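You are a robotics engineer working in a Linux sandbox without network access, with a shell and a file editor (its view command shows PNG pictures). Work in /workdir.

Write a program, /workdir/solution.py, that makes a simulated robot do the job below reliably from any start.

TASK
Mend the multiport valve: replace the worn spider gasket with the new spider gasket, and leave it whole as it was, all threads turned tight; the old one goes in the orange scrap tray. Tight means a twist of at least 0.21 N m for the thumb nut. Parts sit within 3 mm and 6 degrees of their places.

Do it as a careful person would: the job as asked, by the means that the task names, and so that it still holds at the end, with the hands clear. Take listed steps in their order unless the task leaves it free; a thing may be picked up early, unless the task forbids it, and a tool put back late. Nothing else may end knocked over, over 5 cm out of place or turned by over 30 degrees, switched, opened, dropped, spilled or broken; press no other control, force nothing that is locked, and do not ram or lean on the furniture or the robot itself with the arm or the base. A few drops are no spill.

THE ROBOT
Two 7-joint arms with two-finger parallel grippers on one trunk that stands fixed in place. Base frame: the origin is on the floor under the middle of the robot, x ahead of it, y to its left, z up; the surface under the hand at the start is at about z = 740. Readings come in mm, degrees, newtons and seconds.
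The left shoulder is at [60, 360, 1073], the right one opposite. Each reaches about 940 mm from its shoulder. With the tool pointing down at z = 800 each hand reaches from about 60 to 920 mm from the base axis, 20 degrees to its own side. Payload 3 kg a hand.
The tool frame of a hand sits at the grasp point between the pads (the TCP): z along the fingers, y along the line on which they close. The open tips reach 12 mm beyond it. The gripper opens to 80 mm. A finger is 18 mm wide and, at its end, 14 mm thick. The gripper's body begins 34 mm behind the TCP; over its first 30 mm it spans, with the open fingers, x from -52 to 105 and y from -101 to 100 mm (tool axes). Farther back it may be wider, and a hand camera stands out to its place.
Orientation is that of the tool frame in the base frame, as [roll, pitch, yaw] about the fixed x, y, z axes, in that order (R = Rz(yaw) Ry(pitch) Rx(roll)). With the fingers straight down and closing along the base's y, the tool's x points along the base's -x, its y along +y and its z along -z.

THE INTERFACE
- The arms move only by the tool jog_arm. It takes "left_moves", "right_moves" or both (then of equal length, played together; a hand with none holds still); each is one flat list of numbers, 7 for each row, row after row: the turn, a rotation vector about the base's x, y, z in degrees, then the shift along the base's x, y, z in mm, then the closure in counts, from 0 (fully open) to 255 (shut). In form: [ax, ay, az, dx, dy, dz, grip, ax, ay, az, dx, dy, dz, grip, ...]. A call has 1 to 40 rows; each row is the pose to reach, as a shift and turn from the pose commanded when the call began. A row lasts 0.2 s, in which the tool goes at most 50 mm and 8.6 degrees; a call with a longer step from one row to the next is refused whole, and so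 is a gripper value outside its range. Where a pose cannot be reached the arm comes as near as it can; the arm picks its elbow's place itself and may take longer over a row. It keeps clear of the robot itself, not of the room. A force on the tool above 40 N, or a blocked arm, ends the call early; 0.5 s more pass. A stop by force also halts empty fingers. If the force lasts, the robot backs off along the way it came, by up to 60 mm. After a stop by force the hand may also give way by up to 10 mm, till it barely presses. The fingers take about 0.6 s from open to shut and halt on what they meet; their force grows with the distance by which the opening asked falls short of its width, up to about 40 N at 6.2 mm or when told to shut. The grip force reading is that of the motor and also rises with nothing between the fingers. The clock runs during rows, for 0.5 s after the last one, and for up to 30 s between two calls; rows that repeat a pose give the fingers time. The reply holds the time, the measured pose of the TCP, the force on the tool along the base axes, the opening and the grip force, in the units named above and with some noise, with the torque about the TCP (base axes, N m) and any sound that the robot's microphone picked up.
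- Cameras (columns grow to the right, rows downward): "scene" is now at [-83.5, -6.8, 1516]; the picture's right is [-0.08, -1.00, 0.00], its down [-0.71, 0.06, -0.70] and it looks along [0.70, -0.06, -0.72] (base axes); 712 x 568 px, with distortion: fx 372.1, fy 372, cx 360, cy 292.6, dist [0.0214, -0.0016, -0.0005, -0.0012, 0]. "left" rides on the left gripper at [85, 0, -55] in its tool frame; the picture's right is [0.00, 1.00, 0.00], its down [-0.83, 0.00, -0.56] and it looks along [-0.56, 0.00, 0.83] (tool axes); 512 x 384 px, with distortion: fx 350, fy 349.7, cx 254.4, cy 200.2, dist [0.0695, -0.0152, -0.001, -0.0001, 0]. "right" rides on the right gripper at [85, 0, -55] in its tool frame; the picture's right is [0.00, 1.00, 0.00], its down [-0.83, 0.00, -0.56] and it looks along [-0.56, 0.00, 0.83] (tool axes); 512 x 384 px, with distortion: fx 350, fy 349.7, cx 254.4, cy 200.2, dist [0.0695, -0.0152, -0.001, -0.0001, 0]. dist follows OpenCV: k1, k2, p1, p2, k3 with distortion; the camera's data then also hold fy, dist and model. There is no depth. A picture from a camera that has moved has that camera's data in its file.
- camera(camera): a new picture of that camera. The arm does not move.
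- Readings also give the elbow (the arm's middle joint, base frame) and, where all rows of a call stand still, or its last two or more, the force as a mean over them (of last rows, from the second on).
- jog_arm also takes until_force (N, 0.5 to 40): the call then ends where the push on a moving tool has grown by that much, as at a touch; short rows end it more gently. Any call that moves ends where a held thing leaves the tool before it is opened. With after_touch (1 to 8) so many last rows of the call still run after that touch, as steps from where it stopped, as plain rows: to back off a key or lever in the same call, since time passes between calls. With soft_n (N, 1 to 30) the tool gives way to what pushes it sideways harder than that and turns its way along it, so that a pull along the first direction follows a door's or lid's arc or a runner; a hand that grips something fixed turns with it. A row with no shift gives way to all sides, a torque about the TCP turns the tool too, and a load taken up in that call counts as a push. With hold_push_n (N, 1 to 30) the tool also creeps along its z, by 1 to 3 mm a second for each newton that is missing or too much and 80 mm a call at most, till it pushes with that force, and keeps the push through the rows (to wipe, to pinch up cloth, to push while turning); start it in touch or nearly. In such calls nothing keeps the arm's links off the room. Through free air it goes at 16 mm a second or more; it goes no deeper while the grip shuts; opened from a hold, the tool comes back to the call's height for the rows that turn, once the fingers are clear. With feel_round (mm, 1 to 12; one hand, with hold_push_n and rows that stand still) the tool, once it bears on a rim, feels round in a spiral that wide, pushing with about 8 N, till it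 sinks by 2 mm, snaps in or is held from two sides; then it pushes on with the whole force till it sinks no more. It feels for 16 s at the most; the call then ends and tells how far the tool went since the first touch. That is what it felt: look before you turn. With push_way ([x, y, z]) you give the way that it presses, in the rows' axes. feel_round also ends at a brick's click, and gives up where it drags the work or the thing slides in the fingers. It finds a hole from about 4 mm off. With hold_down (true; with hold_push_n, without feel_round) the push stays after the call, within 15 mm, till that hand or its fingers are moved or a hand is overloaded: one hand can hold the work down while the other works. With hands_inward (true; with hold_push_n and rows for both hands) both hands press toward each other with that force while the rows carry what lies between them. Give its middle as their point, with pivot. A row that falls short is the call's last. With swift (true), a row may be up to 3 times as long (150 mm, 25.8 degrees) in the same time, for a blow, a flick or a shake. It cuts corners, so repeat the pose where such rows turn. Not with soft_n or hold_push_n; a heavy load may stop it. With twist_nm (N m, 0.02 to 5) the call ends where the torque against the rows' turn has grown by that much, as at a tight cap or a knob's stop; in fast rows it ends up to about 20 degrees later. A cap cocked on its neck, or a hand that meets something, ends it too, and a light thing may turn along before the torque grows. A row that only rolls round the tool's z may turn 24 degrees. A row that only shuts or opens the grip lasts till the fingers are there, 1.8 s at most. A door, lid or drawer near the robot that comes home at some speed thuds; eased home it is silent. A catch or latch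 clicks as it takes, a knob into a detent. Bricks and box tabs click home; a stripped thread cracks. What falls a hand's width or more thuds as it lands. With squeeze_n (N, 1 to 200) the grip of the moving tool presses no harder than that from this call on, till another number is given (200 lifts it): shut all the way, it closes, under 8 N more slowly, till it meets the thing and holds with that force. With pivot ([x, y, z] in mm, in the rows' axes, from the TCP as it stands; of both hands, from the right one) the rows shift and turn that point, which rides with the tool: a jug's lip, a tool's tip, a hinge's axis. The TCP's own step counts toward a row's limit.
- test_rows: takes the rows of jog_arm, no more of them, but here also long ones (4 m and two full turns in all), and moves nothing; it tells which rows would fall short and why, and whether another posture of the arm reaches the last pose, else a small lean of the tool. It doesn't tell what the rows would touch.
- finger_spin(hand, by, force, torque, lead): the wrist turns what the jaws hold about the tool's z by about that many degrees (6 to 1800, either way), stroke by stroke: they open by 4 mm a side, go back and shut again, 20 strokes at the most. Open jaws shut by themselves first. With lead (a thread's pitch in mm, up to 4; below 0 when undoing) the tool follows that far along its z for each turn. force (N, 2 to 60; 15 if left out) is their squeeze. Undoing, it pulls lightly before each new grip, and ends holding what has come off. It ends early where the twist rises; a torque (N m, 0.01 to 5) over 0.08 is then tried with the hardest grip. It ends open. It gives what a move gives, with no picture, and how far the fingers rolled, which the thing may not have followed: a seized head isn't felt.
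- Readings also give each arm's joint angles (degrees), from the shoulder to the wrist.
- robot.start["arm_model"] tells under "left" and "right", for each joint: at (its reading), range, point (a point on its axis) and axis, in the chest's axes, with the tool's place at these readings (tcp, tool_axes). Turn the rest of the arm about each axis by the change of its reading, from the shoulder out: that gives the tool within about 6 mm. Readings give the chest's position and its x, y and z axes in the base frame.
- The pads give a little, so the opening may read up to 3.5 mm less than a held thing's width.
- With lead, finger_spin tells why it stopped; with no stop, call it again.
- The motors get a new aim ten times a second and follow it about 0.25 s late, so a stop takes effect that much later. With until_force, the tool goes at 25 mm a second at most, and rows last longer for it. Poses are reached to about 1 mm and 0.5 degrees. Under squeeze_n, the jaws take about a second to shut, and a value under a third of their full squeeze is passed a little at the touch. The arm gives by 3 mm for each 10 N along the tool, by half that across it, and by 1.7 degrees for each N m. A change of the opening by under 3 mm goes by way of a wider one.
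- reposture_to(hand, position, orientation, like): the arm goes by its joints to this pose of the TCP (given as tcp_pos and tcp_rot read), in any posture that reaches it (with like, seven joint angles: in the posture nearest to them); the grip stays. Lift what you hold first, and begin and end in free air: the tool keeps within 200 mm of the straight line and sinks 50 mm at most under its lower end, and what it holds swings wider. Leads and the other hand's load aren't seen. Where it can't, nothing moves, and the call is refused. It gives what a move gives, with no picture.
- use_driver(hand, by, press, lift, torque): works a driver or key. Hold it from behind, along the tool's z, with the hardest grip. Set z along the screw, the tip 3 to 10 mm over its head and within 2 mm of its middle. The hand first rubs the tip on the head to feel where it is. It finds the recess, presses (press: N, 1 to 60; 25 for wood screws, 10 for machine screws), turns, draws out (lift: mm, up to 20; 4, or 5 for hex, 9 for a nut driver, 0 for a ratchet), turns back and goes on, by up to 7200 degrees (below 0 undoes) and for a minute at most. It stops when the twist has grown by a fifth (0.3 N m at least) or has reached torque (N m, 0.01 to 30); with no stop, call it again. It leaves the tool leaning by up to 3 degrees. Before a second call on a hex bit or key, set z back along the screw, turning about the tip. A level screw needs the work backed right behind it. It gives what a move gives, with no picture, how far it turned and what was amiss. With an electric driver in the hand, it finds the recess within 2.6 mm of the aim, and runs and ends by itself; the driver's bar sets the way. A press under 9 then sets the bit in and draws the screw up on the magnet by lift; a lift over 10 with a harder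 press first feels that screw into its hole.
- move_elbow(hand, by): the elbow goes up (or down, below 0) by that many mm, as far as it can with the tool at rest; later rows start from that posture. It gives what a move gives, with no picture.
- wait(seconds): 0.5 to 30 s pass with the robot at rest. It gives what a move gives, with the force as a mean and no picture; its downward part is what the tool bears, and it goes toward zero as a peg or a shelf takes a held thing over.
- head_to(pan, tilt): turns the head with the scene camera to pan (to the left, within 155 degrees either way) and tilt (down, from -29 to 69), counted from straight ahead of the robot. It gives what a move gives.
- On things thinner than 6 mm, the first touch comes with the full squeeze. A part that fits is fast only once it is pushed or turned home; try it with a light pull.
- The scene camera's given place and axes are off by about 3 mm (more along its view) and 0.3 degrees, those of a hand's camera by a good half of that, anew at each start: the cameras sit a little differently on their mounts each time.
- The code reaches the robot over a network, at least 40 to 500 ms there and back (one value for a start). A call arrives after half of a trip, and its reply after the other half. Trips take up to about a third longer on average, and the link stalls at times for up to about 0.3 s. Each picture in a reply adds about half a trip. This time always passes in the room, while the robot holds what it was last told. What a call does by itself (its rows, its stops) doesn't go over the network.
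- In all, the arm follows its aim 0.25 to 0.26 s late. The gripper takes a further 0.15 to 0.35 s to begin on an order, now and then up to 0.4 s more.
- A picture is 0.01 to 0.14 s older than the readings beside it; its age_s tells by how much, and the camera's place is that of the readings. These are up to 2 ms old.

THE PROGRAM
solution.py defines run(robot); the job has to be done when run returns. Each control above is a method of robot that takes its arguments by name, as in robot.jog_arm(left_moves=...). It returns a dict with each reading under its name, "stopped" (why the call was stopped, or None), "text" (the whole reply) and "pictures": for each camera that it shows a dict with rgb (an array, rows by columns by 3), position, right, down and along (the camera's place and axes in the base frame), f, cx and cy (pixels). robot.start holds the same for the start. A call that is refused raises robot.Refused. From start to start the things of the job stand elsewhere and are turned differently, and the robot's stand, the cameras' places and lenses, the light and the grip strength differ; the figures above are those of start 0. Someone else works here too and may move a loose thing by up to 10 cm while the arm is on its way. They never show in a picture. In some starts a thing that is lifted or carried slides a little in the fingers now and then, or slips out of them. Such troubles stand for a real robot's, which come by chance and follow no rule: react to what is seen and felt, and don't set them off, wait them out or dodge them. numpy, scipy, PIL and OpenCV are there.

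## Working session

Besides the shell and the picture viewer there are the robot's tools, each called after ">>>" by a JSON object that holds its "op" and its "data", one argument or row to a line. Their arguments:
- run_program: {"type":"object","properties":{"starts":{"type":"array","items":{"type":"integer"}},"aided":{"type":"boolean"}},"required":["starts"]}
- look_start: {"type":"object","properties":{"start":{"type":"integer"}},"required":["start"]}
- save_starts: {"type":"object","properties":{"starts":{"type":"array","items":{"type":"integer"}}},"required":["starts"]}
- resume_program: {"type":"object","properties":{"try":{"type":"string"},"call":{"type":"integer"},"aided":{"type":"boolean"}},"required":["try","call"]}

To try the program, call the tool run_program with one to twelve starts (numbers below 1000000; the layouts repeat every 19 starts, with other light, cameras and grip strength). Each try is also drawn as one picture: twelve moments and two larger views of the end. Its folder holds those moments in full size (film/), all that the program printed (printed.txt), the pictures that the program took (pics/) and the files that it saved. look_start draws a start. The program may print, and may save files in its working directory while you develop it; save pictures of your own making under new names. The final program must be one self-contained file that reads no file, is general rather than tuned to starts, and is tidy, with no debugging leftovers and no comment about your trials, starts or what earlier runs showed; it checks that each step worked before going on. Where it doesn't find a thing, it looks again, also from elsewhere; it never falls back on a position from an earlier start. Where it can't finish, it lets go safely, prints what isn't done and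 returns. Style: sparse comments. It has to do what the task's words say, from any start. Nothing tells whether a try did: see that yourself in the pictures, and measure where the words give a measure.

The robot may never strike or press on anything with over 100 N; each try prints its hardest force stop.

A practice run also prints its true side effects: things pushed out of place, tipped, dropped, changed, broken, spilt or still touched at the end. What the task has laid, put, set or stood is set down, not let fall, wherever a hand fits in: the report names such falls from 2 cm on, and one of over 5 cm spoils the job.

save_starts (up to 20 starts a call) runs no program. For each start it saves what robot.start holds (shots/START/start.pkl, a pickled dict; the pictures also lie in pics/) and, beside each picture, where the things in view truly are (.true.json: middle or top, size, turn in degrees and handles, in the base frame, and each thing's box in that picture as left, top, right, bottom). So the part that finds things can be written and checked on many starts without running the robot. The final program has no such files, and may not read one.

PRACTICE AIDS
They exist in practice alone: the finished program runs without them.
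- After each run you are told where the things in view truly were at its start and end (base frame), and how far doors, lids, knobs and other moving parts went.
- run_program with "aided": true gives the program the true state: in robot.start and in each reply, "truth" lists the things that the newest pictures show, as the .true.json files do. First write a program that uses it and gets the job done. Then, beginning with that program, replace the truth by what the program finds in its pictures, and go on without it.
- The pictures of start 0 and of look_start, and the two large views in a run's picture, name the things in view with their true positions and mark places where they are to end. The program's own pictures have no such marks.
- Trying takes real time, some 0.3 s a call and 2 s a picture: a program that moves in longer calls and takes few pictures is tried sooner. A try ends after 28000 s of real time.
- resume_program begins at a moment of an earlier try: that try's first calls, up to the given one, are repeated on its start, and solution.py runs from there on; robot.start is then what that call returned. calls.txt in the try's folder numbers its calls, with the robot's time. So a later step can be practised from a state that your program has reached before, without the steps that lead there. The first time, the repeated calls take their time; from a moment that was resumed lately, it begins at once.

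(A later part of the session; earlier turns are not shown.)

```bash
cd /workdir; ls; wc -l solution.py src/*.py; cat dev/build.sh
```

```text
__pycache__
dev
log.txt
old
pics
runs
shots
solution.py
src
start0
  1503 solution.py
   101 src/a_head.py
   266 src/b_vis.py
   212 src/c_parts.py
   168 src/d_arm.py
   756 src/e_job.py
  3006 total
#!/bin/bash
cd /workdir
if [ "$1" = final ]; then cat src/*.py > solution.py; else cat src/*.py dev/proxy.py dev/tail.py $1 > solution.py; fi
python3 -m py_compile solution.py && wc -l solution.py
```

```bash
cd /workdir; cat src/e_job.py
```

```text
# ---------------------------------------------------------------- the bench

class Bench:
    """What stands where, and how to look and move among it."""

    def __init__(self, robot):
        self.robot = robot
        self.left, self.right = Arm(robot, 'left'), Arm(robot, 'right')
        self.out = None
        self.scene_mount = np.zeros(6)
        self.valve, self.table = None, 740.0
        self.places = self.brink = self.room = None
        self.fixtures, self.things = np.array([(0, 0, 5000, self.table + 200)]), []

    def posts(self, but=None, wander=0.0):
        """All that may be in the way, the table first; what is loose is widened by wander."""
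        held = (self.left.load, self.right.load, but)
        return np.vstack([self.fixtures] + [placed(t.posts, t.pose) + (0, 0, 0 if t.fitted else wander, 0)
                                            for t in self.things if t not in held])

    def bring_out(self, arm):
        if self.out not in (None, arm):
            self.withdraw(self.out)
        self.out = arm

    def withdraw(self, arm):
        self.out = arm
        self.travel(arm, tool_at((310, 540 * arm.sign, 1020)), None if arm.load else 80)
        self.out = None

    def route(self, arm, T):
        """Waypoints up, across and down to a tool pose, over all that is in between. A load is kept low."""
        start, end = np.array([*arm.p, arm.yaw, arm.lean]), np.hstack(arm.aim(T))
        if flat(end - start) < 15 and flat((end - start)[3:]) < 12:
            return np.array([start, end])
        way = [start, end]
        if abs(end[3] - start[3]) > 40 and min(start[4], end[4]) < -15:
            inner = (start + end)[:2] / 2 - arm.shoulder[:2]
            inner = arm.shoulder[:2] + inner * min(1, 700 / flat(inner))
            way[1:1] = [np.array([*inner, 0, yaw, 0]) for yaw in (start[3], end[3])]
        way = np.vstack([np.linspace(a, b, 20, endpoint=False) for a, b in zip(way, way[1:])] + [end])
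        posts, bulk, needed = self.posts(wander=100), arm.bulk, []
        for x, y, _, yaw, lean in way:
            points = apply(tool_at((x, y, 0), yaw, lean), bulk)
            needed.append((posts[:, 3] - points[:, 2:])[beside(points, posts) < 20].max())
        if arm.load:
            needed = np.ceil(maximum_filter1d(needed, 3) / 5) * 5 + 18
            way[:, 2] = np.minimum(np.maximum.accumulate(needed.clip(start[2])),
                                   np.maximum.accumulate(needed.clip(end[2])[::-1])[::-1])
        else:
            way[:, 2] = np.linspace(*np.maximum((start[2], end[2]), max(needed) + 15), len(way))
        bends = np.r_[True, np.abs(np.diff(way, 2, axis=0)).max(1) > 1e-6, True]
        return np.vstack([start, way[bends], end])

    def travel(self, arm, T, jaws=None):
        self.bring_out(arm)
        if arm.is_wound_up and not arm.load:
            self.follow_route(arm, arm.home)
            arm.unwind()
        self.follow_route(arm, T, jaws)

    def follow_route(self, arm, T, jaws=None):
        way, rows = self.route(arm, T), []
        for i, (last, point) in enumerate(zip(way, way[1:])):
            if np.abs(point - last).max() > 1e-6:
                rows = arm.leg(rows, point[:3], *point[3:], jaws if i else None, 30 if arm.load else 45, rest=1)
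        if not arm.play(arm.leg(rows, jaws=jaws)):
            raise Mishap(f'the {arm.side} hand has met something on its way')

    def scene(self, pan, tilt):
        self.robot.head_to(pan=pan, tilt=tilt)
        return View(self.robot.camera(camera='scene')['pictures']['scene'], self.scene_mount)

    def look(self, arm, target, distance=230, turn=0.0, leans=(0, 12, 24)):
        """A hand picture of a point, from the nearest clear place that the arm reaches, or None."""
        for more in (0, 40, 80, 130):
            for lean in leans:
                T = arm.viewpoint(target, distance + more, arm.bearing(target) + turn, lean)
                if arm.spare(T) > 3 and clearance(apply(T, arm.bulk), self.posts()) > 20:
                    self.travel(arm, T, None if arm.load else 80)
                    return arm.snap()
        return None

    def is_other(self, thing, pose):
        others = [t for t in self.things if type(t) is type(thing) and t is not thing]
        return any(np.linalg.norm(t.middle(t.pose) - t.middle(pose)) < 24 for t in others)

    def spot(self, view, thing, guess):
        """The upright thing's pose in a view, as near to guess as may be, or None."""
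        x, y, z = guess[:3, 3]
        for level in (z, self.table) if z > self.table + 2 else (self.table,):
            guesses = turned(pose_at((x, y, level)), range(0, thing.symmetry, 6))
            found = search(view, thing.outline, guesses, 130, count=4)
            found = [fit([view], thing.outline, pose, thing.slack) for pose, _ in found]
            found = [pose for pose, share in found if share > thing.sure and not self.is_other(thing, pose)]
            if found:
                return min(found, key=lambda pose: apart(pose, guess))
        return None

    def glimpses(self, view, thing, level, count):
        """Where the scene camera may show the thing."""
        guesses = turned(pose_at((750, 0, level)), range(0, thing.symmetry, 9))
        found = search(view, thing.outline, guesses, 650, 2.5, count)
        return [pose for pose, _ in found if not self.is_other(thing, pose)]

    def leads(self, thing, level):
        """Places to look for a thing, the likeliest first."""
        last = thing.pose
        yield last
        yield from (pose_at(polar(170, angle)) @ last for angle in (0, 180, 60, 120, 240, 300))
        for pan, tilt in ((0, 48), (25, 48), (-25, 48)):
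            if self.out:
                self.withdraw(self.out)
            yield from self.glimpses(self.scene(pan, tilt), thing, level, 3)

    def locate(self, arm, thing, leads):
        """Finds a thing that stands upright; gives the view that shows it."""
        for guess in leads:
            for _ in range(3):
                view = self.look(arm, apply(guess, (0, 0, 15)))
                pose = view and self.spot(view, thing, guess)
                if pose is None:
                    break
                if apart(pose, guess) < 35:
                    thing.pose = pose
                    return view
                guess = pose
        raise Mishap(f'the {thing.name} is not seen where it was')

    def nearest(self, part, p):
        """The arms in the order in which they suit a place."""
        return sorted((self.left, self.right), key=lambda arm: flat(p - arm.shoulder) - 150 * (arm is part.arm))

    def find(self, part):
        """Finds a part however it lies, from a view straight down and one aslant."""
        for guess in self.leads(part, self.table):
            floor = np.append(guess[:2, 3], self.table)
            arm, posts = self.nearest(part, floor)[0], self.posts(but=part)
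            turn = 0 if flat(floor - arm.shoulder) < 620 else 180
            view = self.look(arm, floor, 380, turn, (-30, -40))
            top = min(posts[beside(floor[None], posts)[0] < 200, 3].max(), self.table + 140)
            found = sorted(sightings(view, part, floor, top), key=lambda match: -match[1]) if view else []
            found = [pose for pose, share in found if share > 0.4 and not self.is_other(part, pose)][:6]
            for turn in (0, -70, 70, 140) if found else ():
                aslant = self.look(arm, part.middle(found[0]), 210, -arm.sign * turn)
                fits = [fit_freely([view, aslant], part, pose) for pose in found] if aslant else []
                pose, share = max(fits, key=lambda match: match[1], default=(None, 0))
                if share > part.plain and not self.is_other(part, pose):
                    part.pose = pose
                    return
        raise Impasse(f'the {part.name} is not found')

    def tour(self, arm, pose, stops):
        """Pictures of the valve from several sides."""
        views = [self.look(arm, apply(pose, (0, 0, height)), distance, -arm.sign * turn)
                 for height, distance, turn in stops]
        return [view for view in views if view]

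    def calibrate(self, arm, views, pose, slack):
        """Fits the valve and the place of the hand's camera together."""
        pose, share = fit(views, VALVE, pose, slack, mounts=[arm.mount]) if views else (pose, 0)
        if share < 0.55:
            raise Mishap('the valve is not seen clearly')
        return pose

    def touch(self, arm, p):
        """The height of the top near p, felt with the shut fingers."""
        self.travel(arm, tool_at(p + UP * 22, arm.bearing(p)), 0)
        if arm.go(p + UP * 4, step=1, until_force=4):
            raise Mishap('the fingers feel nothing where they should')
        height = arm.p[2] - 12
        arm.go(p + UP * 25)
        return height

    def survey(self):
        """Finds the valve and what stands round it; gives the arm that is nearer and the scene."""
        for arm in (self.left, self.right):
            self.withdraw(arm)
        guesses = turned(pose_at((750, 0, self.table)), range(0, 360, 8))
        for pan, tilt in ((0, 48), (25, 48), (-25, 48), (0, 60)):
            scene = self.scene(pan, tilt)
            [(rough, score)] = search(scene, VALVE, guesses, 650, 3)
            if score > 0.4:
                break
        else:
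            raise Mishap('the valve is not found')
        guesses = turned(pose_at(rough[:3, 3] + (200, 0, 0)), range(-40, 41, 4))
        [(leaflet, score)] = search(scene, LEAFLET, guesses, 300, 4)
        leaflet, _ = fit([scene], LEAFLET, leaflet, (8, 8, 0.5, 0.01, 0.01, 5), reaches=(5, 3, 2.5))
        standing = placed(LEAFLET_POSTS if score > 0.35 else [], leaflet)
        self.fixtures = np.vstack([(0, 0, 5000, self.table), standing, placed([(0, 0, 120, 165)], rough)])

        near, far = (self.left, self.right) if rough[1, 3] > 0 else (self.right, self.left)
        views = self.tour(near, rough, [(110, 280, -40)])
        if not views:
            raise Mishap('the valve is out of reach')
        [(pose, _)] = search(views[0], VALVE, turned(rough, range(-12, 13, 3)), 50)
        pose, _ = fit(views, VALVE, pose, (5, 5, 10, 0.01, 0.01, 3))
        views += self.tour(near, pose, [(150, 150, turn) for turn in (-90, 180, 90, 0)])
        pose = self.calibrate(near, views, pose, (5, 5, 8, 0.01, 0.01, 3))
        pose[2, 3] = self.touch(near, apply(pose, polar(STUD_CIRCLE, 125 * near.sign, NUT_TOP))) - NUT_TOP
        pose = self.calibrate(near, views, pose, (5, 5, 0.1, 0.01, 0.01, 3))
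        self.calibrate(far, self.tour(far, pose, [(110, 240, -35), (110, 300, 0), (110, 240, 35)]), pose, (0.01,) * 6)

        self.valve, self.table = pose, pose[2, 3]
        shift = pose[:3, 3] - rough[:3, 3]
        self.scene_mount[:3] += scene.given[:3, :3].T @ shift
        self.fixtures = np.vstack([(0, 0, 5000, self.table), placed(standing, pose_at(shift)),
                                   placed(BODY_POSTS, pose)])
        self.chart(scene)
        return near, scene

    def chart(self, scene, half=900, cell=5):
        """Notes the bare places on the table, the room round each and how far it is from the edge."""
        centre, ticks = self.valve[:3, 3], np.arange(-half, half + 1, cell)
        warm, seen = scene.overhead('warm', centre, half, cell)
        red, _ = scene.overhead('red', centre, half, cell)
        x, y = np.meshgrid(ticks, ticks)
        ring = seen & (np.abs(np.hypot(x, y) - 150) < 8) & (x < 0)
        bare = seen & (warm > 0.5 * np.median(warm[ring])) & (red < np.median(red[ring]) + 0.15)
        _, patches = cv2.connectedComponents(bare.astype(np.uint8))
        top = np.argwhere(np.isin(patches, patches[ring & bare]))[:, ::-1].astype(np.int32)
        top = cv2.fillConvexPoly(np.zeros(bare.shape, np.uint8), cv2.convexHull(top), 1)
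        room = cv2.distanceTransform(bare & cv2.erode(top, np.ones((13, 13))), cv2.DIST_L2, 5) * cell
        roomy = (room > 25) & (x % 10 == 0) & (y % 10 == 0)
        self.places = np.dstack([x, y, 0 * x])[roomy] + centre
        self.brink = cv2.distanceTransform(top, cv2.DIST_L2, 5)[roomy] * cell
        self.room = RegularGridInterpolator((ticks + centre[0], ticks + centre[1]), room.T.astype(float),
                                            bounds_error=False, fill_value=0)


# ---------------------------------------------------------------- places and grips

class Planner(Bench):
    """Where parts can go and how the hands can take them."""
    chance = np.random.default_rng(0)

    def stance(self, part, pose, grip, margin=0.0):
        """Of a part's equal poses, the one that its arm takes best with this grip, and its merit."""
        others = self.posts(but=part)
        around = others[others[:, 3] > pose[2, 3] + 2]
        options = []
        for P in turned(pose, range(0, 360, part.symmetry)):
            T = P @ grip
            least, unhandy = part.arm.ease(T)
            if least > margin:
                least = min(least, clearance(apply(T, fingers(part.jaws)), around) - 3,
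                            clearance(apply(T, HAND), np.vstack([others, placed(part.posts, P)])) - 3)
            least -= margin
            options.append((least if least <= 0 else 100 + min(least, 10) - unhandy, P))
        return max(options, key=lambda option: option[0])

    def shun(self, part):
        """Strikes out the places round the one where a held part has met something."""
        away = np.linalg.norm((self.places - self.out.p)[:, :2], axis=1) > part.radius + 40
        self.places, self.brink = self.places[away], self.brink[away]

    def best_grip(self, part):
        """The best usual grip on a part where it stands that also serves at its goal: merit, pose, grip."""
        options = []
        for place, yaw in part.grips:
            for lean in part.leans:
                grip = tool_at(place, yaw, lean)
                merit, pose = self.stance(part, part.pose, grip)
                if part.goal is not None:
                    merit = min(merit, self.stance(part, part.goal, grip)[0])
                options.append((merit - abs(lean) if merit > 0 else merit, pose, grip))
        return max(options, key=lambda option: option[0])

    def choose_grip(self, part):
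        merit, part.pose, part.grip = self.best_grip(part)
        if merit <= 0:
            raise Mishap(f'the hand cannot get at the {part.name}')

    def handy_places(self, part):
        """The places that the part's arm reaches; first those near its seat and far from the edge."""
        reach = np.linalg.norm((self.places - part.arm.shoulder)[:, :2], axis=1)
        cost = np.linalg.norm(self.places - part.seat[:3, 3], axis=1)
        cost += 3 * (reach - 730).clip(0) + 4 * (150 - self.brink).clip(0)
        return self.places[[i for i in np.argsort(cost) if reach[i] < 785]]

    def berth(self, part, grip, taken, margin):
        """The handiest place where the part and the hand have room, as a pose and a footprint."""
< truncated lines 286-413 >
...part.pose @ part.grip
        self.travel(arm, raised(T, part.top + 22 - T[2, 3]), part.jaws)
        if view:
            close = arm.snap()
            pose, share = fit([close], part.outline, part.pose, part.slack)
            if share < 0.5 or apart(pose, part.pose) > 6:
                raise Mishap(f'the {part.name} is no longer where it was')
            part.pose, _ = fit([view, close], part.outline, pose, part.slack, reaches=(2.5, 2.5))
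        self.descend(arm, part, part.pose @ part.grip, 2.5)

    def check_hold(self, arm, part, play=2.5):
        if abs(arm.opening - part.width) > play:
            raise Mishap(f'the fingers have missed the {part.name}')

    def lift(self, arm, part, height):
        start = arm.p
        arm.load, part.fitted, part.astray, part.balked = part, False, 1, []
        top = start + UP * height
        if not arm.rises(top, step=5, until_force=15) and not arm.rises(top, step=3, soft_n=2):
            arm.go(start, step=2, until_force=5)
            self.release(arm)
            raise Mishap(f'the {part.name} is stuck')

    def take(self, part):
        arm = part.arm
        arm.set_jaws(0)
        self.check_hold(arm, part)
        if isinstance(part, Nut) and part.fitted:
            self.unscrew(arm, part)
        self.lift(arm, part, part.entry + 8 if part.fitted else 20)

    def release(self, arm):
        part = arm.unload()
        arm.set_jaws(arm.opening + part.jaws - part.width)

    def back_off(self, arm, part):
        arm.go(np.append(arm.p[:2], max(arm.p[2], part.top) + 22), step=10)

    def regard(self, arm):
        """Sees how the load sits in the fingers now."""
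        part, view = arm.load, arm.snap()
        model, best, most = part.outline_held(), None, 0.25
        for x, z, tip in ((0, 0, 0), (5, 0, 0), (-5, 0, 0), (0, 6, 0), (0, -6, 0), (0, 14, 0), (0, 0, 7), (0, 0, -7)):
            start = view.tool @ nudge([x, 0, z, 0, tip, 0]) @ inv(part.grip)
            pose, share = fit([view], model, start, part.slide, view.tool, reaches=(20, 12, 7, 4, 2.5, 2.5))
            if share > most + 0.2:
                best, most = pose, share
        if best is not None:
            part.grip = inv(best) @ view.tool

    def hover(self, arm, goal, above, aside=0):
        """Brings the load over goal; gives the tool pose that has it there, level and true."""
        part = arm.load
        _, goal = self.stance(part, goal, part.grip)
        self.travel(arm, pose_at((0, aside * arm.sign, above)) @ goal @ part.grip)
        self.regard(arm)
        T = goal @ part.grip
        if aside:
            self.travel(arm, raised(T, above))
        return T

    def set_down(self, arm, goal):
        part = arm.load
        p, yaw, lean = arm.aim(self.hover(arm, goal, 25))
        rows = arm.leg(arm.leg([], p + UP * 10, yaw, lean, step=5, turn=3), p - UP * 10, step=2)
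        if arm.play(rows, until_force=3.5) or arm.p[2] > p[2] + 6:
            self.shun(part)
            raise Mishap(f'the {part.name} has not come down where it should')
        self.release(arm)
        part.pose = levelled(part.pose, goal[2, 3])
        self.back_off(arm, part)

    def sink(self, arm, part, T):
        """Lowers the load toward tool pose T, feeling for the way in; tells whether it got there."""
        for _ in range(3):
            arm.go(np.append(arm.p[:2], T[2, 3] - 5), step=2, until_force=5)
            gap = arm.p[2] - T[2, 3]
            if gap < 1.8:
                break
            arm.go(rest=2, hold_push_n=9, feel_round=4, push_way=[0, 0, -1])
            if arm.p[2] - T[2, 3] > gap - 1.5:
                break
        return -3 < arm.p[2] - T[2, 3] < part.leeway[1]

    def seat(self, arm, part):
        for _ in range(3):
            T = self.hover(arm, part.seat, part.entry + 24, part.aside)
            ready = raised(T, part.entry + 4)
            if arm.go(*arm.aim(ready), step=5, rest=1, until_force=6):
                arm.settle(ready)
            if self.sink(arm, part, T):
                break
            arm.go(np.append(arm.p[:2], T[2, 3] + part.entry + 8), step=5)
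        else:
            raise Mishap(f'the {part.name} does not go home')
        self.release(arm)
        part.pose, part.fitted = part.seat, True

    def inspect(self, arm, part):
        """Looks whether a part that has been let go sits in its place."""
        view, model, home = arm.snap(), part.outline_at(part.seat), raised(part.seat, -part.run)
        part.pose, share = fit([view], model, home, (3,) * 6, pose_at(part.middle(home)))
        if share < part.plain or not part.lies_at(part.seat):
            part.pose = home
            self.find(part)
        if not part.lies_at(part.seat):
            raise Mishap(f'the {part.name} does not sit right')
        part.pose = part.seat

    def swing(self, arm, p, lean):
        """The yaws between which the hand can turn a nut."""
        if abs(lean) < 15:
            return arm.yaw_range(p)
        back, posts = arm.bearing(p) - 180 * arm.sign, self.posts()
        poses = {yaw: tool_at(p, yaw, lean) for yaw in back + arm.sign * np.arange(-33, 46, 2)}
        yaws = [yaw for yaw, T in poses.items() if clearance(apply(T, HAND), posts) > 3 and arm.spare(T) > 6]
        if len(yaws) < 10:
            raise Mishap('the hand has no room to turn')
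        return min(yaws), max(yaws)

    def regrip(self, arm, nut, p, yaw, lean, then=None):
        """Lets go of a nut, takes it again at yaw and undoes it up to the yaw then."""
        pace, options = (23, {}) if abs(lean) < 15 else (16, {'swift': True})
        rows = arm.leg(arm.leg([], lean=lean), jaws=nut.jaws)
        rows = arm.leg(arm.leg(rows, p, yaw, turn=pace), jaws=0)
        if then is not None:
            rows = arm.leg(rows, p + UP * (then - yaw) / 360 * nut.pitch, then, turn=pace)
        if not arm.play(rows, **options) and abs(arm.yaw - yaw) > 3:
            raise Mishap(f'the hand has met something at the {nut.name}')
        self.check_hold(arm, nut)

    def unscrew(self, arm, nut):
        p, handy, lean = arm.aim(nut.pose @ nut.grip)
        low, high = self.swing(arm, p, lean)
        limit = min(nut.turned, 0) - nut.thread
        while nut.turned > limit:
            if nut.turned <= 0:
                self.regrip(arm, nut, p, handy, lean)
                if arm.rises(p + UP * 7, step=2, until_force=10):
                    nut.turned = 0
                    return
                arm.go(p)
            self.regrip(arm, nut, p, low, lean, then=high)
            nut.turned -= high - low
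        raise Mishap(f'the {nut.name} does not come free')

    def stands_twist(self, arm, nut, p, yaw, lean):
        """Turns a nut on in small steps; tells whether it bears the full twist at rest."""
        self.regrip(arm, nut, p, yaw, lean)
        for _ in range(13):
            arm.go(yaw=arm.yaw - 3, rest=3)
            nut.turned += 3
            if arm.reading('moment')[2] > self.TWIST:
                return True
        return False

    def screw(self, arm, nut):
        self.choose_grip(nut)
        p, _, lean = arm.aim(nut.pose @ nut.grip)
        if abs(lean - arm.lean) > 15:
            self.back_off(arm, nut)
            self.reach_for(nut)
        arm.go(p, lean=lean)
        low, high = self.swing(arm, p, lean)
        nut.turned = 0
        while nut.turned < 1.6 * nut.thread:
            self.regrip(arm, nut, p, high, lean)
            pace = 8 if abs(lean) > 15 else 23 if nut.turned < nut.thread - 700 else 12
            free = arm.go(p - UP * (high - low) / 360 * nut.pitch, low, turn=pace, twist_nm=self.TWIST)
            nut.turned += high - arm.yaw
            if not free and self.stands_twist(arm, nut, p, (low + high) / 2 + 20, lean):
                arm.set_jaws(nut.jaws)
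                if nut.turned < 0.8 * nut.thread:
                    raise Mishap(f'the {nut.name} jams on its way down')
                return
        raise Mishap(f'the {nut.name} does not get tight')

    def lay(self, arm):
        """Sets the load down on a free place, or where it is if there is none."""
        part = arm.load
        for _ in range(3):
            option = self.first_reached(arm, self.setdowns(arm, part))
            level = option[1][2, 3] if option else self.table + 25
            if option:
                self.travel(arm, raised(option[1], 25))
            arm.go(np.append(arm.p[:2], level - 15), step=2, until_force=3.5)
            if not option or arm.p[2] < level + 10:
                break
            self.shun(part)
        self.release(arm)
        self.back_off(arm, part)

    def free_hand(self):
        arm = self.out
        if arm and arm.load:
            self.lay(arm)
        elif arm:
            arm.set_jaws(arm.opening + 14)
            arm.go(arm.p + UP * 30, step=10)

    def look_round(self, part):
        """Sees where the loose things near a part are now."""
        for other in self.things:
            if other is not part and not other.fitted and apart(other.pose, part.pose) < 250:
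                view = self.look(self.out, apply(other.pose, (0, 0, 15)))
                pose = view and self.spot(view, other, other.pose)
                if pose is not None:
                    other.pose = pose

    def rescue(self, part):
        """Finds a part that has gone astray and brings it to where it can be taken the usual way."""
        for _ in range(5):
            self.find(part)
            self.look_round(part)
            seated, height = pose_at(part.seat[:3, 3], yaw_of(part.pose)), part.pose[2, 3] - self.table
            part.fitted = part.lies_at(seated)
            standing = levelled(part.pose, self.table + (height if 2.5 < height < 40 else 0))
            if part.fitted or part.lies_at(standing) and part.astray < 3:
                part.pose = seated if part.fitted else standing
                if self.best_grip(part)[0] > 0:
                    return
            for arm in self.nearest(part, part.pose[:3, 3]):
                option = self.first_reached(arm, self.pickups(arm, part))
                if option:
                    break
            else:
                raise Mishap(f'the hands cannot get at the {part.name}')
            _, T, jaws, part.grip = option
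            part.balked.append(part.pose @ part.grip)
            self.travel(arm, raised(T, part.top + 22 - T[2, 3]), jaws)
            self.descend(arm, part, T, 6)
            arm.set_jaws(0)
            self.check_hold(arm, part, 0.35 * part.width)
            self.lift(arm, part, part.entry + 8)
            self.lay(arm)
        raise Mishap(f'the {part.name} cannot be stood up')


# ---------------------------------------------------------------- the job

class Job(Hands):
    def __init__(self, robot):
        super().__init__(robot)
        self.handle, self.cover, self.rotor = Handle('handle'), Cover('cover'), Rotor('rotor')
        self.nuts = [Nut(f'thumb nut {i + 1}') for i in range(len(NUT_ANGLES))]
        self.worn, self.new, self.tray = Gasket('worn gasket'), Gasket('new gasket'), Tray('scrap tray')
        above = [self.handle, *self.nuts, self.cover, self.rotor]
        self.steps = [(self.take_off, part) for part in above] + [(self.scrap, self.worn)]
        self.steps += [(self.put_on, part) for part in [self.new] + above[::-1]]

    def prepare(self):
        self.things = []
        near, scene = self.survey()
        offsets = dict(zip(self.nuts, [polar(STUD_CIRCLE, a) for a in NUT_ANGLES]))
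        for part in (self.handle, *self.nuts, self.cover, self.rotor, self.worn):
            part.pose = part.seat = self.valve @ pose_at(offsets.get(part, 0) + UP * part.level)
            part.arm, part.fitted = near, True
            self.things.append(part)
        for nut, angle in zip(self.nuts[1:], NUT_ANGLES[1:]):
            arm = self.left if angle > 0 else self.right
            if arm.spare(nut.seat @ tool_at(*nut.grips[0])) > 20:
                nut.arm = arm
        self.handle.pose = self.handle.seat @ nudge([0, 0, 0.3, 0, -3, 0])
        self.tray.pose = self.glimpses(scene, self.tray, self.table, 1)[0]
        self.things.append(self.tray)
        self.new.pose = self.glimpses(scene, self.new, self.table + 20, 1)[0]
        for part, place in ((self.worn, self.tray.pose), (self.new, self.new.pose)):
            part.arm = self.left if place[1, 3] > self.valve[1, 3] else self.right
        self.locate(self.new.arm, self.new, self.leads(self.new, self.table + 20))
        self.new.seat = self.worn.seat
        self.fixtures = np.vstack([self.fixtures, placed(BOARD_POSTS, self.new.pose)])
        self.things.append(self.new)

    def take_off(self, part):
        berth = self.choose_berth(part)
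        self.reach_for(part)
        self.take(part)
        self.set_down(part.arm, berth)

    def is_scrapped(self, part):
        self.locate(part.arm, self.tray, self.leads(self.tray, self.table))
        self.locate(part.arm, part, [part.pose])
        inside = (inv(self.tray.pose) @ part.pose)[:3, 3]
        return np.abs(inside[:2]).max() < 25 and inside[2] < self.tray.floor + 6

    def scrap(self, part):
        self.locate(part.arm, self.tray, self.leads(self.tray, self.table))
        part.goal = pose_at(apply(self.tray.pose, UP * self.tray.floor), yaw_of(self.valve))
        self.reach_for(part)
        self.take(part)
        self.set_down(part.arm, part.goal)
        if not self.is_scrapped(part):
            raise Mishap(f'the {part.name} is not in the tray')

    def put_on(self, part):
        part.goal = part.seat
        self.reach_for(part)
        self.take(part)
        self.seat(part.arm, part)
        if isinstance(part, Nut):
            self.screw(part.arm, part)
        self.back_off(part.arm, part)
        self.inspect(part.arm, part)

    def attempt(self, step, part):
        if part.astray:
            self.rescue(part)
        part.astray += 1
        step(part)
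        part.astray = 0

    def persist(self, tries, action, *arguments):
        for i in range(tries):
            try:
                if i:
                    self.free_hand()
                return action(*arguments)
            except (Mishap, self.robot.Refused) as trouble:
                print(f'Trouble: {trouble}.')
        raise Impasse('the trouble keeps coming back')

    def clear_away(self):
        if self.out:
            self.free_hand()
            self.withdraw(self.out)

    def work(self):
        self.persist(3, self.prepare)
        while self.steps:
            self.persist(8, self.attempt, *self.steps[0])
            del self.steps[0]


def run(robot):
    job = Job(robot)
    try:
        job.work()
    except Impasse as impasse:
        undone = [f"{step.__name__.replace('_', ' ')} the {part.name}" for step, part in job.steps]
        print(f"Stopped: {impasse}. Not done: {', '.join(undone)}.")
    try:
        job.persist(4, job.clear_away)
    except Impasse:
        print('Not done: the hands are not clear.')
```

```bash
cd /workdir; sed -n 280,420p src/e_job.py
```

```text
        cost = np.linalg.norm(self.places - part.seat[:3, 3], axis=1)
        cost += 3 * (reach - 730).clip(0) + 4 * (150 - self.brink).clip(0)
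        return self.places[[i for i in np.argsort(cost) if reach[i] < 785]]

    def berth(self, part, grip, taken, margin):
        """The handiest place where the part and the hand have room, as a pose and a footprint."""
        places, footprint = self.handy_places(part), part.posts + [(0, 0, 22, 0)]
        for turn in turned(pose_at(0, yaw_of(self.valve)), part.parked):
            free = places
            for x, y, r, _ in placed(footprint, turn):
                points = free + (x, y, 0)
                free = free[np.minimum(self.room(points[:, :2]), beside(points, taken).min(1)) > r + margin]
            for place in free[:300]:
                merit, pose = self.stance(part, pose_at(place) @ turn, grip, margin=10)
                if merit > 0:
                    return pose, placed(footprint, pose)
        return None, None

    def vacancy(self, part):
        """A bare place for the part that leaves room for those still to come off; what rolls chooses first."""
        coming = [t for t in self.things if t.fitted and t is not part and not isinstance(t, Gasket)]
        queue = sorted([part] + coming, key=lambda other: -other.size)
        nuts_first = sorted(queue, key=lambda other: not isinstance(other, Nut))
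        for wanted in (nuts_first, queue, [other for other in queue if other.size >= part.size], [part]):
            for margins in ((35, 22, 10), (22, 10), (10,)):
                taken, plan = self.posts(but=part)[1:], {}
                for other in wanted:
                    grip = part.grip if other is part else tool_at(*other.grips[0])
                    berths = (self.berth(other, grip, taken, margin) for margin in margins)
                    plan[other], footprint = next((b for b in berths if b[0] is not None), (None, None))
                    if footprint is None:
                        break
                    taken = np.vstack([taken, footprint])
                else:
                    return plan[part]
        return None

    def choose_berth(self, part):
        """Where a part is to wait; the other arm takes over if its own has no room for it."""
        for arm in sorted((self.left, self.right), key=lambda arm: arm is not part.arm):
            part.arm = arm
            merit, part.pose, part.grip = self.best_grip(part)
            berth = self.vacancy(part) if merit > 0 else None
            if berth is not None:
                return berth
        raise Mishap(f'there is no room for the {part.name}')

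    def first_reached(self, arm, options):
        """The best of (merit, tool pose, ...) that the arm gets to, or None."""
        for option in sorted(options, key=lambda option: -option[0])[:20]:
            self.bring_out(arm)
            if arm.reaches(self.route(arm, option[1])[1:]):
                return option
        return None

    def pickups(self, arm, part):
        """Ways to take a part however it lies: merit, tool pose, opening and grip."""
        posts, own = self.posts(but=part), placed(part.posts, part.pose)
        posts = posts[beside(own, posts).min(0) < 180]
        lifts = np.arange(0, part.hull[:, 2].max() / 4, 1.5)[:7]
        strays = sorted(product(range(-40, 41, 10), {0, part.shove, -part.shove}, lifts), key=lambda s: np.abs(s).sum())
        for grip in part.holds():
            exact = part.pose @ grip
            p, yaw, lean = arm.aim(exact)
            if abs(exact[2, 1]) > 0.5 or not -56 < lean < 30 or clearance(apply(exact, HAND), own) < 1:
                continue
            tip = lean_of(grip) if abs(grip[2, 1]) < 0.5 else 180
            worth = -100 * (not -61 < tip < 46) - abs(tip) / 3 - abs(lean) / 4 - 40 * abs(exact[2, 1])
            worth -= 60 * sum(np.allclose(exact[:3, :3], T[:3, :3], atol=0.4) for T in part.balked)
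            for turn, shove, lift in strays:
                T = tool_at(p + UP * lift, yaw + turn, lean) @ pose_at((0, shove, 0))
                (spare, unhandy), jaws = arm.ease(T), part.jaws + 8 + 2 * abs(shove)
                if spare < 4:
                    continue
                free = min(clearance(apply(T, fingers(jaws)), posts), clearance(apply(T, HAND), posts) - 3)
                if free > 0.3:
                    merit = worth - abs(turn) - abs(shove) - lift + min(free, spare - 4, 8) - unhandy
                    yield merit + self.chance.normal(0, 3), T, jaws, grip @ pose_at(exact[2, :3] * lift)
                    break

    def layings(self, arm, part, place):
        """Ways to put the load on a place, upright if the hand can, else with its top toward its arm."""
        posts, tips = self.posts()[1:], fingers(part.jaws + 8)
        for lean in {0, *np.clip(lean_of(part.grip), -45, (10, 20, 28, 34))}:
            for yaw in range(0, 360, 15):
                T = tool_at(0, yaw, lean)
                hull = apply(T @ inv(part.grip), part.hull)
                T[:3, 3] = place - (*hull[:, :2].mean(0), hull[:, 2].min())
                pose, hull = T @ inv(part.grip), hull + T[:3, 3]
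                hand = np.vstack([apply(T, HAND) - UP * 3, apply(T, tips) + UP * 3])
                spare, unhandy = arm.ease(T)
                if (spare < 5 or hand[:, 2].min() < self.table or self.room(hull[:, :2]).min() <= 0
                        or clearance(np.vstack([hand, hull]), posts) < 8):
                    continue
                if tilt_of(pose) < 45:
                    amiss = 2 * tilt_of(pose) + abs(wrap(yaw_of(pose) - yaw_of(self.valve), part.symmetry)) / 8
                else:
                    amiss = 150 + abs(tilt_of(pose) - 82) + 40 * pose[:3, 2] @ polar(1, arm.bearing(place))
                yield self.chance.normal(0, 2) - amiss - unhandy, T

    def setdowns(self, arm, part):
        """Ways to put the load on a roomy place: merit and tool pose."""
        places, options = self.places, []
        free = np.minimum(self.room(places[:, :2]) + 20, beside(places, self.posts()[1:]).min(1)).clip(0, 140)
        reach = np.array([np.linalg.norm((places - a.shoulder)[:, :2], axis=1) for a in (arm, part.arm)])
        worth = free / 3 - np.linalg.norm(places - arm.p, axis=1) / 20
        worth -= (reach.max(0) - 730).clip(0) / 2 + (150 - self.brink).clip(0) / 3
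        order = [i for i in np.argsort(-worth) if free[i] > part.radius + 8 and reach[0, i] < 800][:500]
        for i in order[::len(order) // 80 + 1]:
            options += [(worth[i] + merit, T) for merit, T in self.layings(arm, part, places[i])]
            if len(options) > 400:
                break
        return options


# ---------------------------------------------------------------- handling

class Hands(Planner):
    """Taking, setting down, fitting and turning."""
    TWIST = 0.36

    def descend(self, arm, part, T, short):
        """Lowers the open fingers round a part; they may stop short by so much."""
        arm.settle(raised(T, part.top + 22 - T[2, 3]))
        arm.go(T[:3, 3], step=4, until_force=5)
        if arm.p[2] > T[2, 3] + short:
            raise Mishap(f'the fingers have landed on something at the {part.name}')

    def reach_for(self, part):
        """Brings the open fingers round a part, after a last look from close by if it stands loose."""
        arm = part.arm
        view = None if part.fitted else self.locate(arm, part, [part.pose])
        self.choose_grip(part)
        T = part.pose @ part.grip
        self.travel(arm, raised(T, part.top + 22 - T[2, 3]), part.jaws)
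        if view:
            close = arm.snap()
            pose, share = fit([close], part.outline, part.pose, part.slack)
            if share < 0.5 or apart(pose, part.pose) > 6:
                raise Mishap(f'the {part.name} is no longer where it was')
            part.pose, _ = fit([view, close], part.outline, pose, part.slack, reaches=(2.5, 2.5))
```

```bash
cd /workdir; cat src/a_head.py src/c_parts.py
```

```text
"""Replace the spider gasket of a multiport valve.

Lengths are in mm and angles in degrees. A pose is a 4 x 4 matrix. A part's frame has its origin
on its axis at its foot; the valve's frame lies on the table with x toward the FILTER mark.
"""
from itertools import product

import cv2
import numpy as np
from scipy.interpolate import RegularGridInterpolator
from scipy.ndimage import map_coordinates, maximum_filter1d
from scipy.spatial.transform import Rotation

UP = np.array([0.0, 0.0, 1.0])


# ---------------------------------------------------------------- geometry

def polar(r, angle, z=0.0):
    a = np.radians(angle)
    return np.array([r * np.cos(a), r * np.sin(a), z])


def wrap(angle, period=360.0):
    return (angle + period / 2) % period - period / 2


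def pose_at(p, yaw=0.0):
    T = np.eye(4)
    T[:3, :3] = Rotation.from_euler('z', yaw, degrees=True).as_matrix()
    T[:3, 3] = p
    return T


def tool_at(p, yaw=0.0, lean=0.0):
    """Fingers down, closing across the heading yaw; lean tips them toward that heading."""
    T = pose_at(p)
    T[:3, :3] = Rotation.from_euler('ZY', [yaw, 180 - lean], degrees=True).as_matrix()
    return T


def nudge(v):
    T = pose_at(v[:3])
    T[:3, :3] = Rotation.from_rotvec(v[3:], degrees=True).as_matrix()
    return T


def inv(T):
    return np.linalg.inv(T)


def apply(T, P):
    return np.asarray(P, float) @ T[:3, :3].T + T[:3, 3]


def yaw_of(T):
    return np.degrees(np.arctan2(-T[0, 1], T[1, 1]))


def tilt_of(T):
    return np.degrees(np.arccos(np.clip(T[2, 2], -1, 1)))


def lean_of(tool):
    return np.degrees(np.arctan2(tool[:3, 2] @ polar(1, yaw_of(tool)), -tool[2, 2]))


def flat(v):
    return float(np.hypot(v[0], v[1]))


def apart(A, B):
    return flat(A[:3, 3] - B[:3, 3])


def raised(T, height):
    return pose_at(UP * height) @ T


def levelled(T, z):
    return pose_at((*T[:2, 3], z), yaw_of(T))


def turned(T, angles):
    return [T @ pose_at(0, angle) for angle in angles]


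def placed(posts, T):
    """Posts are upright cylinders (x, y, radius, top) that stand for a thing's bulk."""
    x, y, r, top = np.array(posts, float).reshape(-1, 4).T
    head, foot = apply(T, np.c_[x, y, top]), apply(T, np.c_[x, y, np.minimum(top, 0)])
    return np.c_[head[:, :2], r, np.maximum(head, foot)[:, 2] + r * flat(T[:3, 2])]


def beside(points, posts):
    return np.linalg.norm(points[:, None, :2] - posts[:, :2], axis=2) - posts[:, 2]


def clearance(points, posts):
    return np.maximum(beside(points, posts), points[:, None, 2] - posts[:, 3]).min(initial=1000)



# ---------------------------------------------------------------- the parts' shapes

NUT_ANGLES = (0, 125, -125)
STUD_CIRCLE = 92.0
NUT_TOP = 130.0

VALVE = [arc(69.3, 109.6, 109.6, 'pale')]
VALVE += [arc(14.3, 116.7, 129.8, 'blue', polar(STUD_CIRCLE, a), gap=2) for a in NUT_ANGLES]

HANDLE = (bar(-100, -16, 10.3, 7.5, 21.2, 'red') + bar(-8, 8, 13.9, 1, 23.8, 'red', gap=2)
          + [sides([(-103.6, 6), (-103.6, -6)], 2, 21.2, 'red', gap=1.5),
             sides([(14, -7.3), (31.8, 0), (14, 7.3)], 13.2, 23.8, 'red', gap=2)]
          + [arc(6, 1, 23.8, 'red', (7.9, s * 7.9), sorted((s * 20, s * 90)), gap=2) for s in (-1, 1)])
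HANDLE_HELD = (bar(-70, -16, 10.1, 7.5, 21.2, 'red', gap=1.5)
               + [sides([(-12.8, -6), (-12.8, 6)], 23, 23, 'pale', gap=0.6)])

NUT = [arc(14.3, 20.7, 33.8, 'blue', gap=1.5), Rod(14.6, 21.5, 33, 'blue')]
NUT_WHOLE = [arc(14.3, 20.7, 33.8, 'azure', gap=1.5), Rod(14.6, 21.5, 33, 'azure')]
NUT_WHOLE += [Under(shank, 16, 20.7) for shank in (Rod(9, 0.5, 17, 'warm'), arc(8.8, 0, None, 'warm', gap=1.5))]
NUT_HELD = [arc(14.6, 20.7, None, 'blue', gap=1), Rod(9, 0.5, 11, 'warm'), arc(8.8, 0, None, 'warm', gap=0.7)]

COVER = [arc(69.3, 21.6, 21.6, 'pale')]
COVER += [wall for a in NUT_ANGLES for wall in bar(77, 99, 13, 0, 8, 'cool', a, gap=1.5)]
COVER += [sides([(104, -8), (104, 8)], 0, 8, 'cool', a, gap=1.5) for a in NUT_ANGLES]
COVER_HELD = COVER + [sides([(-52.2, 19.8), (-56.3, 19.8)], 21.6, 21.6, 'blue', gap=0.3),
                      sides([(-56.3, -20.2), (-52.2, -20.2)], 21.6, 21.6, 'blue', gap=0.3)]

ROTOR = [arc(62.9, None, 11.8, 'pale', gap=2), arc(55.5, 14.4, 22.6, 'blue', span=(157, 203), gap=1.5),
         sides([(-47.4, -22.8), (-25.6, -11.9), (-25.6, 11.9), (-47.4, 22.8)], 14.4, 22.6, 'blue', gap=1.5)]


def spider(z0, z1, cue):
    walls = [arc(62.3, z0, z1, cue)]
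    for a in range(0, 360, 72):
        walls += bar(16, 52, 3.2, z0, z1, cue, a)
        walls += [arc(55.1, z0, z1, cue, span=(a + 7, a + 65), inward=True),
                  arc(12.9, z0, z1, cue, span=(a + 20, a + 52))]
    return walls


GASKET, GASKET_FACE, GASKET_HELD = spider(1, 7.1, 'cool'), spider(7.1, 7.1, 'light'), spider(1, 7.1, 'dim')

TRAY = [sides([(87, -72), (87, 72)], 2, 25, 'red', a, gap=5) for a in range(0, 360, 90)]

LEAFLET = [Line((0, -210, 2), (0, 210, 2), (-1, 0, 0), 'pale')]
LEAFLET += [Line((0, 210 * s, 2), (45, 210 * s, 125), (0, s, 0), 'pale') for s in (-1, 1)]

BODY_POSTS = [(0, 0, 66, 56)] + [(*polar(69.5, a)[:2], 5, 88) for a in range(0, 360, 9)]
BODY_POSTS += [(x, y, 42, 6) for x in (-67, 0, 67) for y in (-67, 0, 67)]
BODY_POSTS += [(*polar(90, a)[:2], 29, 64) for a in (-90, 0, 90)]
BODY_POSTS += [(*polar(STUD_CIRCLE, a)[:2], r, top) for a in NUT_ANGLES for r, top in ((16, 88), (5, 109))]
BOARD_POSTS = [(0, 0, 100, -14)] + [(*polar(58, a)[:2], 14, 0) for a in range(36, 360, 72)]
LEAFLET_POSTS = [(20 * k + 20, y, 25, 54 * k + 54) for k in range(5) for y in range(-210, 211, 30)]


# ---------------------------------------------------------------- the loose things

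class Thing:
    """Something that can be seen, and that someone may move."""
    symmetry = 360
    slack = (4, 4, 0.5, 0.3, 0.3, 4)
    sure = 0.6

    def __init__(self, name):
        self.name, self.pose, self.fitted = name, None, False


class Tray(Thing):
    outline, symmetry, sure, floor = TRAY, 90, 0.4, 4
    posts = [(x, y, 12, 25) for x in range(-84, 85, 21) for y in range(-84, 85, 21) if 84 in (abs(x), abs(y))]
    posts += [(0, 0, 95, floor)]


class Part(Thing):
    """A part of the valve.

    grips are (place, yaw) on it; jaws is the opening to come with, width the one that it reads.
    level is the height of its seat, entry how far over that it first meets the valve.
    leeway is how far across, too high, tilted and turned it may lie at a place.
    slide is how it may shift in the fingers, in the tool's axes.
    tilts are those that it may have after a fall; askew is how far off its axis a hand may hold it,
    shove how far the closing fingers may push it along the table.
    plain is the share of its outline that must show; aside is how far from the valve it is looked at in the hand.
    astray counts the failures at it; balked are the tool poses that have not got hold of it.
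    """
    leans, parked = (0, 12, 22), (0,)
    leeway, slide = (2.5, 2.5, 5, 4), (3, 0.4, 3, 0.2, 3, 0.5)
    tilts, askew, shove = (0, 25), 45, 0
    round_grip, run, turn_step, plain, aside = False, 0.0, 12, 0.45, 0

    def __init__(self, name):
        super().__init__(name)
        self.arm = self.seat = self.goal = self.grip = None
        self.astray, self.balked = 0, []
        self.size, self.radius = sum(r * r for _, _, r, _ in self.posts), self.posts[0][2]
        self.hull = np.array([polar(r, a) + (x, y, z) for x, y, r, top in self.posts
                              for a in range(0, 360, 30) for z in (0, top)])

    @property
    def top(self):
        return apply(self.pose, self.hull)[:, 2].max()

    def middle(self, pose):
        return apply(pose, self.hull.mean(0))

    def outline_at(self, pose):
        return self.outline

    def outline_held(self):
        return self.outline

    def lies_at(self, goal):
        miss = inv(goal) @ self.pose
        errors = (flat(miss[:3, 3]), max(miss[2, 3], -miss[2, 3] - self.run), tilt_of(miss),
                  abs(wrap(yaw_of(miss), self.symmetry)))
        return bool(np.all(np.less(errors, self.leeway)))

    def holds(self):
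        """Every grip that can hold it."""
        turns = range(0, 360, 30 if self.round_grip else 180)
        return [T @ tool_at(self.grips[0][0], self.grips[0][1] + turn, lean)
                for T in turned(np.eye(4), range(0, 360, 360 if self.round_grip else self.symmetry))
                for turn in turns for lean in range(-self.askew, self.askew + 1, 9)]


class Handle(Part):
    outline, parked, plain, leeway = HANDLE, (0, 45, -45, 90, -90), 0.6, (2.5, 2.5, 6, 4)
    posts = [(x, 0, 14, 24) for x in range(-92, 21, 16)]
    grips, jaws, width = [((0, 0, 14.5), 0)], 45, 25.4
    level, entry = 137.2, 14

    def outline_held(self):
        return HANDLE_HELD

    def holds(self):
        return [pose_at((x, 0, 0)) @ grip for x, grip in product((0, -35, -70), super().holds())]


class Nut(Part):
    """Its seat is on the end of the stud; turned is how far it is screwed down from there."""
    outline, symmetry, leans = NUT, 30, (0, -30)
    slack, slide = (4, 4, 0.3, 0.01, 0.01, 0.01), (3, 0.4, 3, 0.2, 3, 0.01)
    leeway, tilts, askew, shove = (3.5, 3.5, 15, 16), (0, 82, 45, 180), 180, 15
    posts = [(0, 0, 15, 34)]
    grips, jaws, width, round_grip = [((0, 0, 24), 0)], 41, 28.6, True
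    level, entry = 103.0, 6
    pitch, run, thread, turn_step = 1.25, 7.0, 2200, 30
    turned = thread

    def outline_at(self, pose):
        return NUT_WHOLE

    def outline_held(self):
        return NUT_HELD if lean_of(self.grip) > -15 else NUT_HELD[:1]

    def holds(self):
        by_the_ends = [nudge([0, 0, 17, roll, 0, 0]) for roll in (-90, 90)]
        return super().holds() + [T @ grip for T in turned(np.eye(4), range(0, 360, 10)) for grip in by_the_ends]


class Cover(Part):
    outline, slide = COVER, (3, 0.4, 3, 0.2, 3, 3)
    posts = [(0, 0, 73, 22), (0, 0, 22, 47)] + [(*polar(90, a)[:2], 17, 8) for a in NUT_ANGLES]
    grips, jaws, width, round_grip = [((0, 0, 41), 0)], 62, 43.5, True
    level, entry = 88.0, 48

    def outline_held(self):
        return COVER_HELD


class Rotor(Part):
    outline = ROTOR
    posts = [(0, 0, 62, 21), (0, 0, 14, 38), (0, 0, 9, 84)]
    grips, jaws, width, round_grip = [((0, 0, 69), 90), ((0, 0, 69), -90)], 34, 16.7, True
    level, entry = 67.0, 22


class Gasket(Part):
    outline, symmetry, slack, plain = GASKET, 72, (4, 4, 3, 3, 3, 4), 0.55
    posts = [(0, 0, 62, 7)]
    grips, jaws, width = [((32, 0, 12.5), 180)], 18, 6.0
    level, entry, aside = 60.0, 28, 170

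    def outline_at(self, pose):
        return GASKET_FACE if pose[2, 3] > self.seat[2, 3] - 25 else GASKET

    def outline_held(self):
        return GASKET_HELD


def fit_freely(views, part, pose):
    """The part's pose, which may be tilted, and the least agreement among the views."""
    model, frame = part.outline_at(pose), pose_at(part.middle(pose))
    pose, _ = fit(views, model, pose, (8, 8, 12, 10, 10, 8), frame, reaches=(10 * len(views), 8, 5, 3, 2.5, 2.5))
    return pose, min(agreement(view, model, pose) for view in views)


def sightings(view, part, floor, top):
    """The poses, tilted or not, in which a view may show a part near floor and under top."""
    for tilt in part.tilts:
        headings = np.linspace(0, 360, max(1, round(18 * np.sin(np.radians(tilt)))), endpoint=False)
        turns = yaw_of(part.pose) + np.arange(-part.symmetry / 2, part.symmetry / 2, part.turn_step)
        turns = turns[np.abs(turns - yaw_of(part.pose)) < (40 if tilt else 181)]
        poses = [T for a in headings for T in turned(nudge([0, 0, 0, *polar(tilt, a)]), turns)]
        matches = []
        for level in np.arange(0, top - floor[2] + 14, 28) - apply(poses[0], part.hull)[:, 2].min():
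            guesses = [pose_at(floor + UP * level) @ T for T in poses]
            matches += search(view, part.outline_at(guesses[0]), guesses, 200, 2.5, 4)
        matches.sort(key=lambda match: -match[1])
        yield from (fit_freely([view], part, guess) for guess, _ in matches[:12])
```

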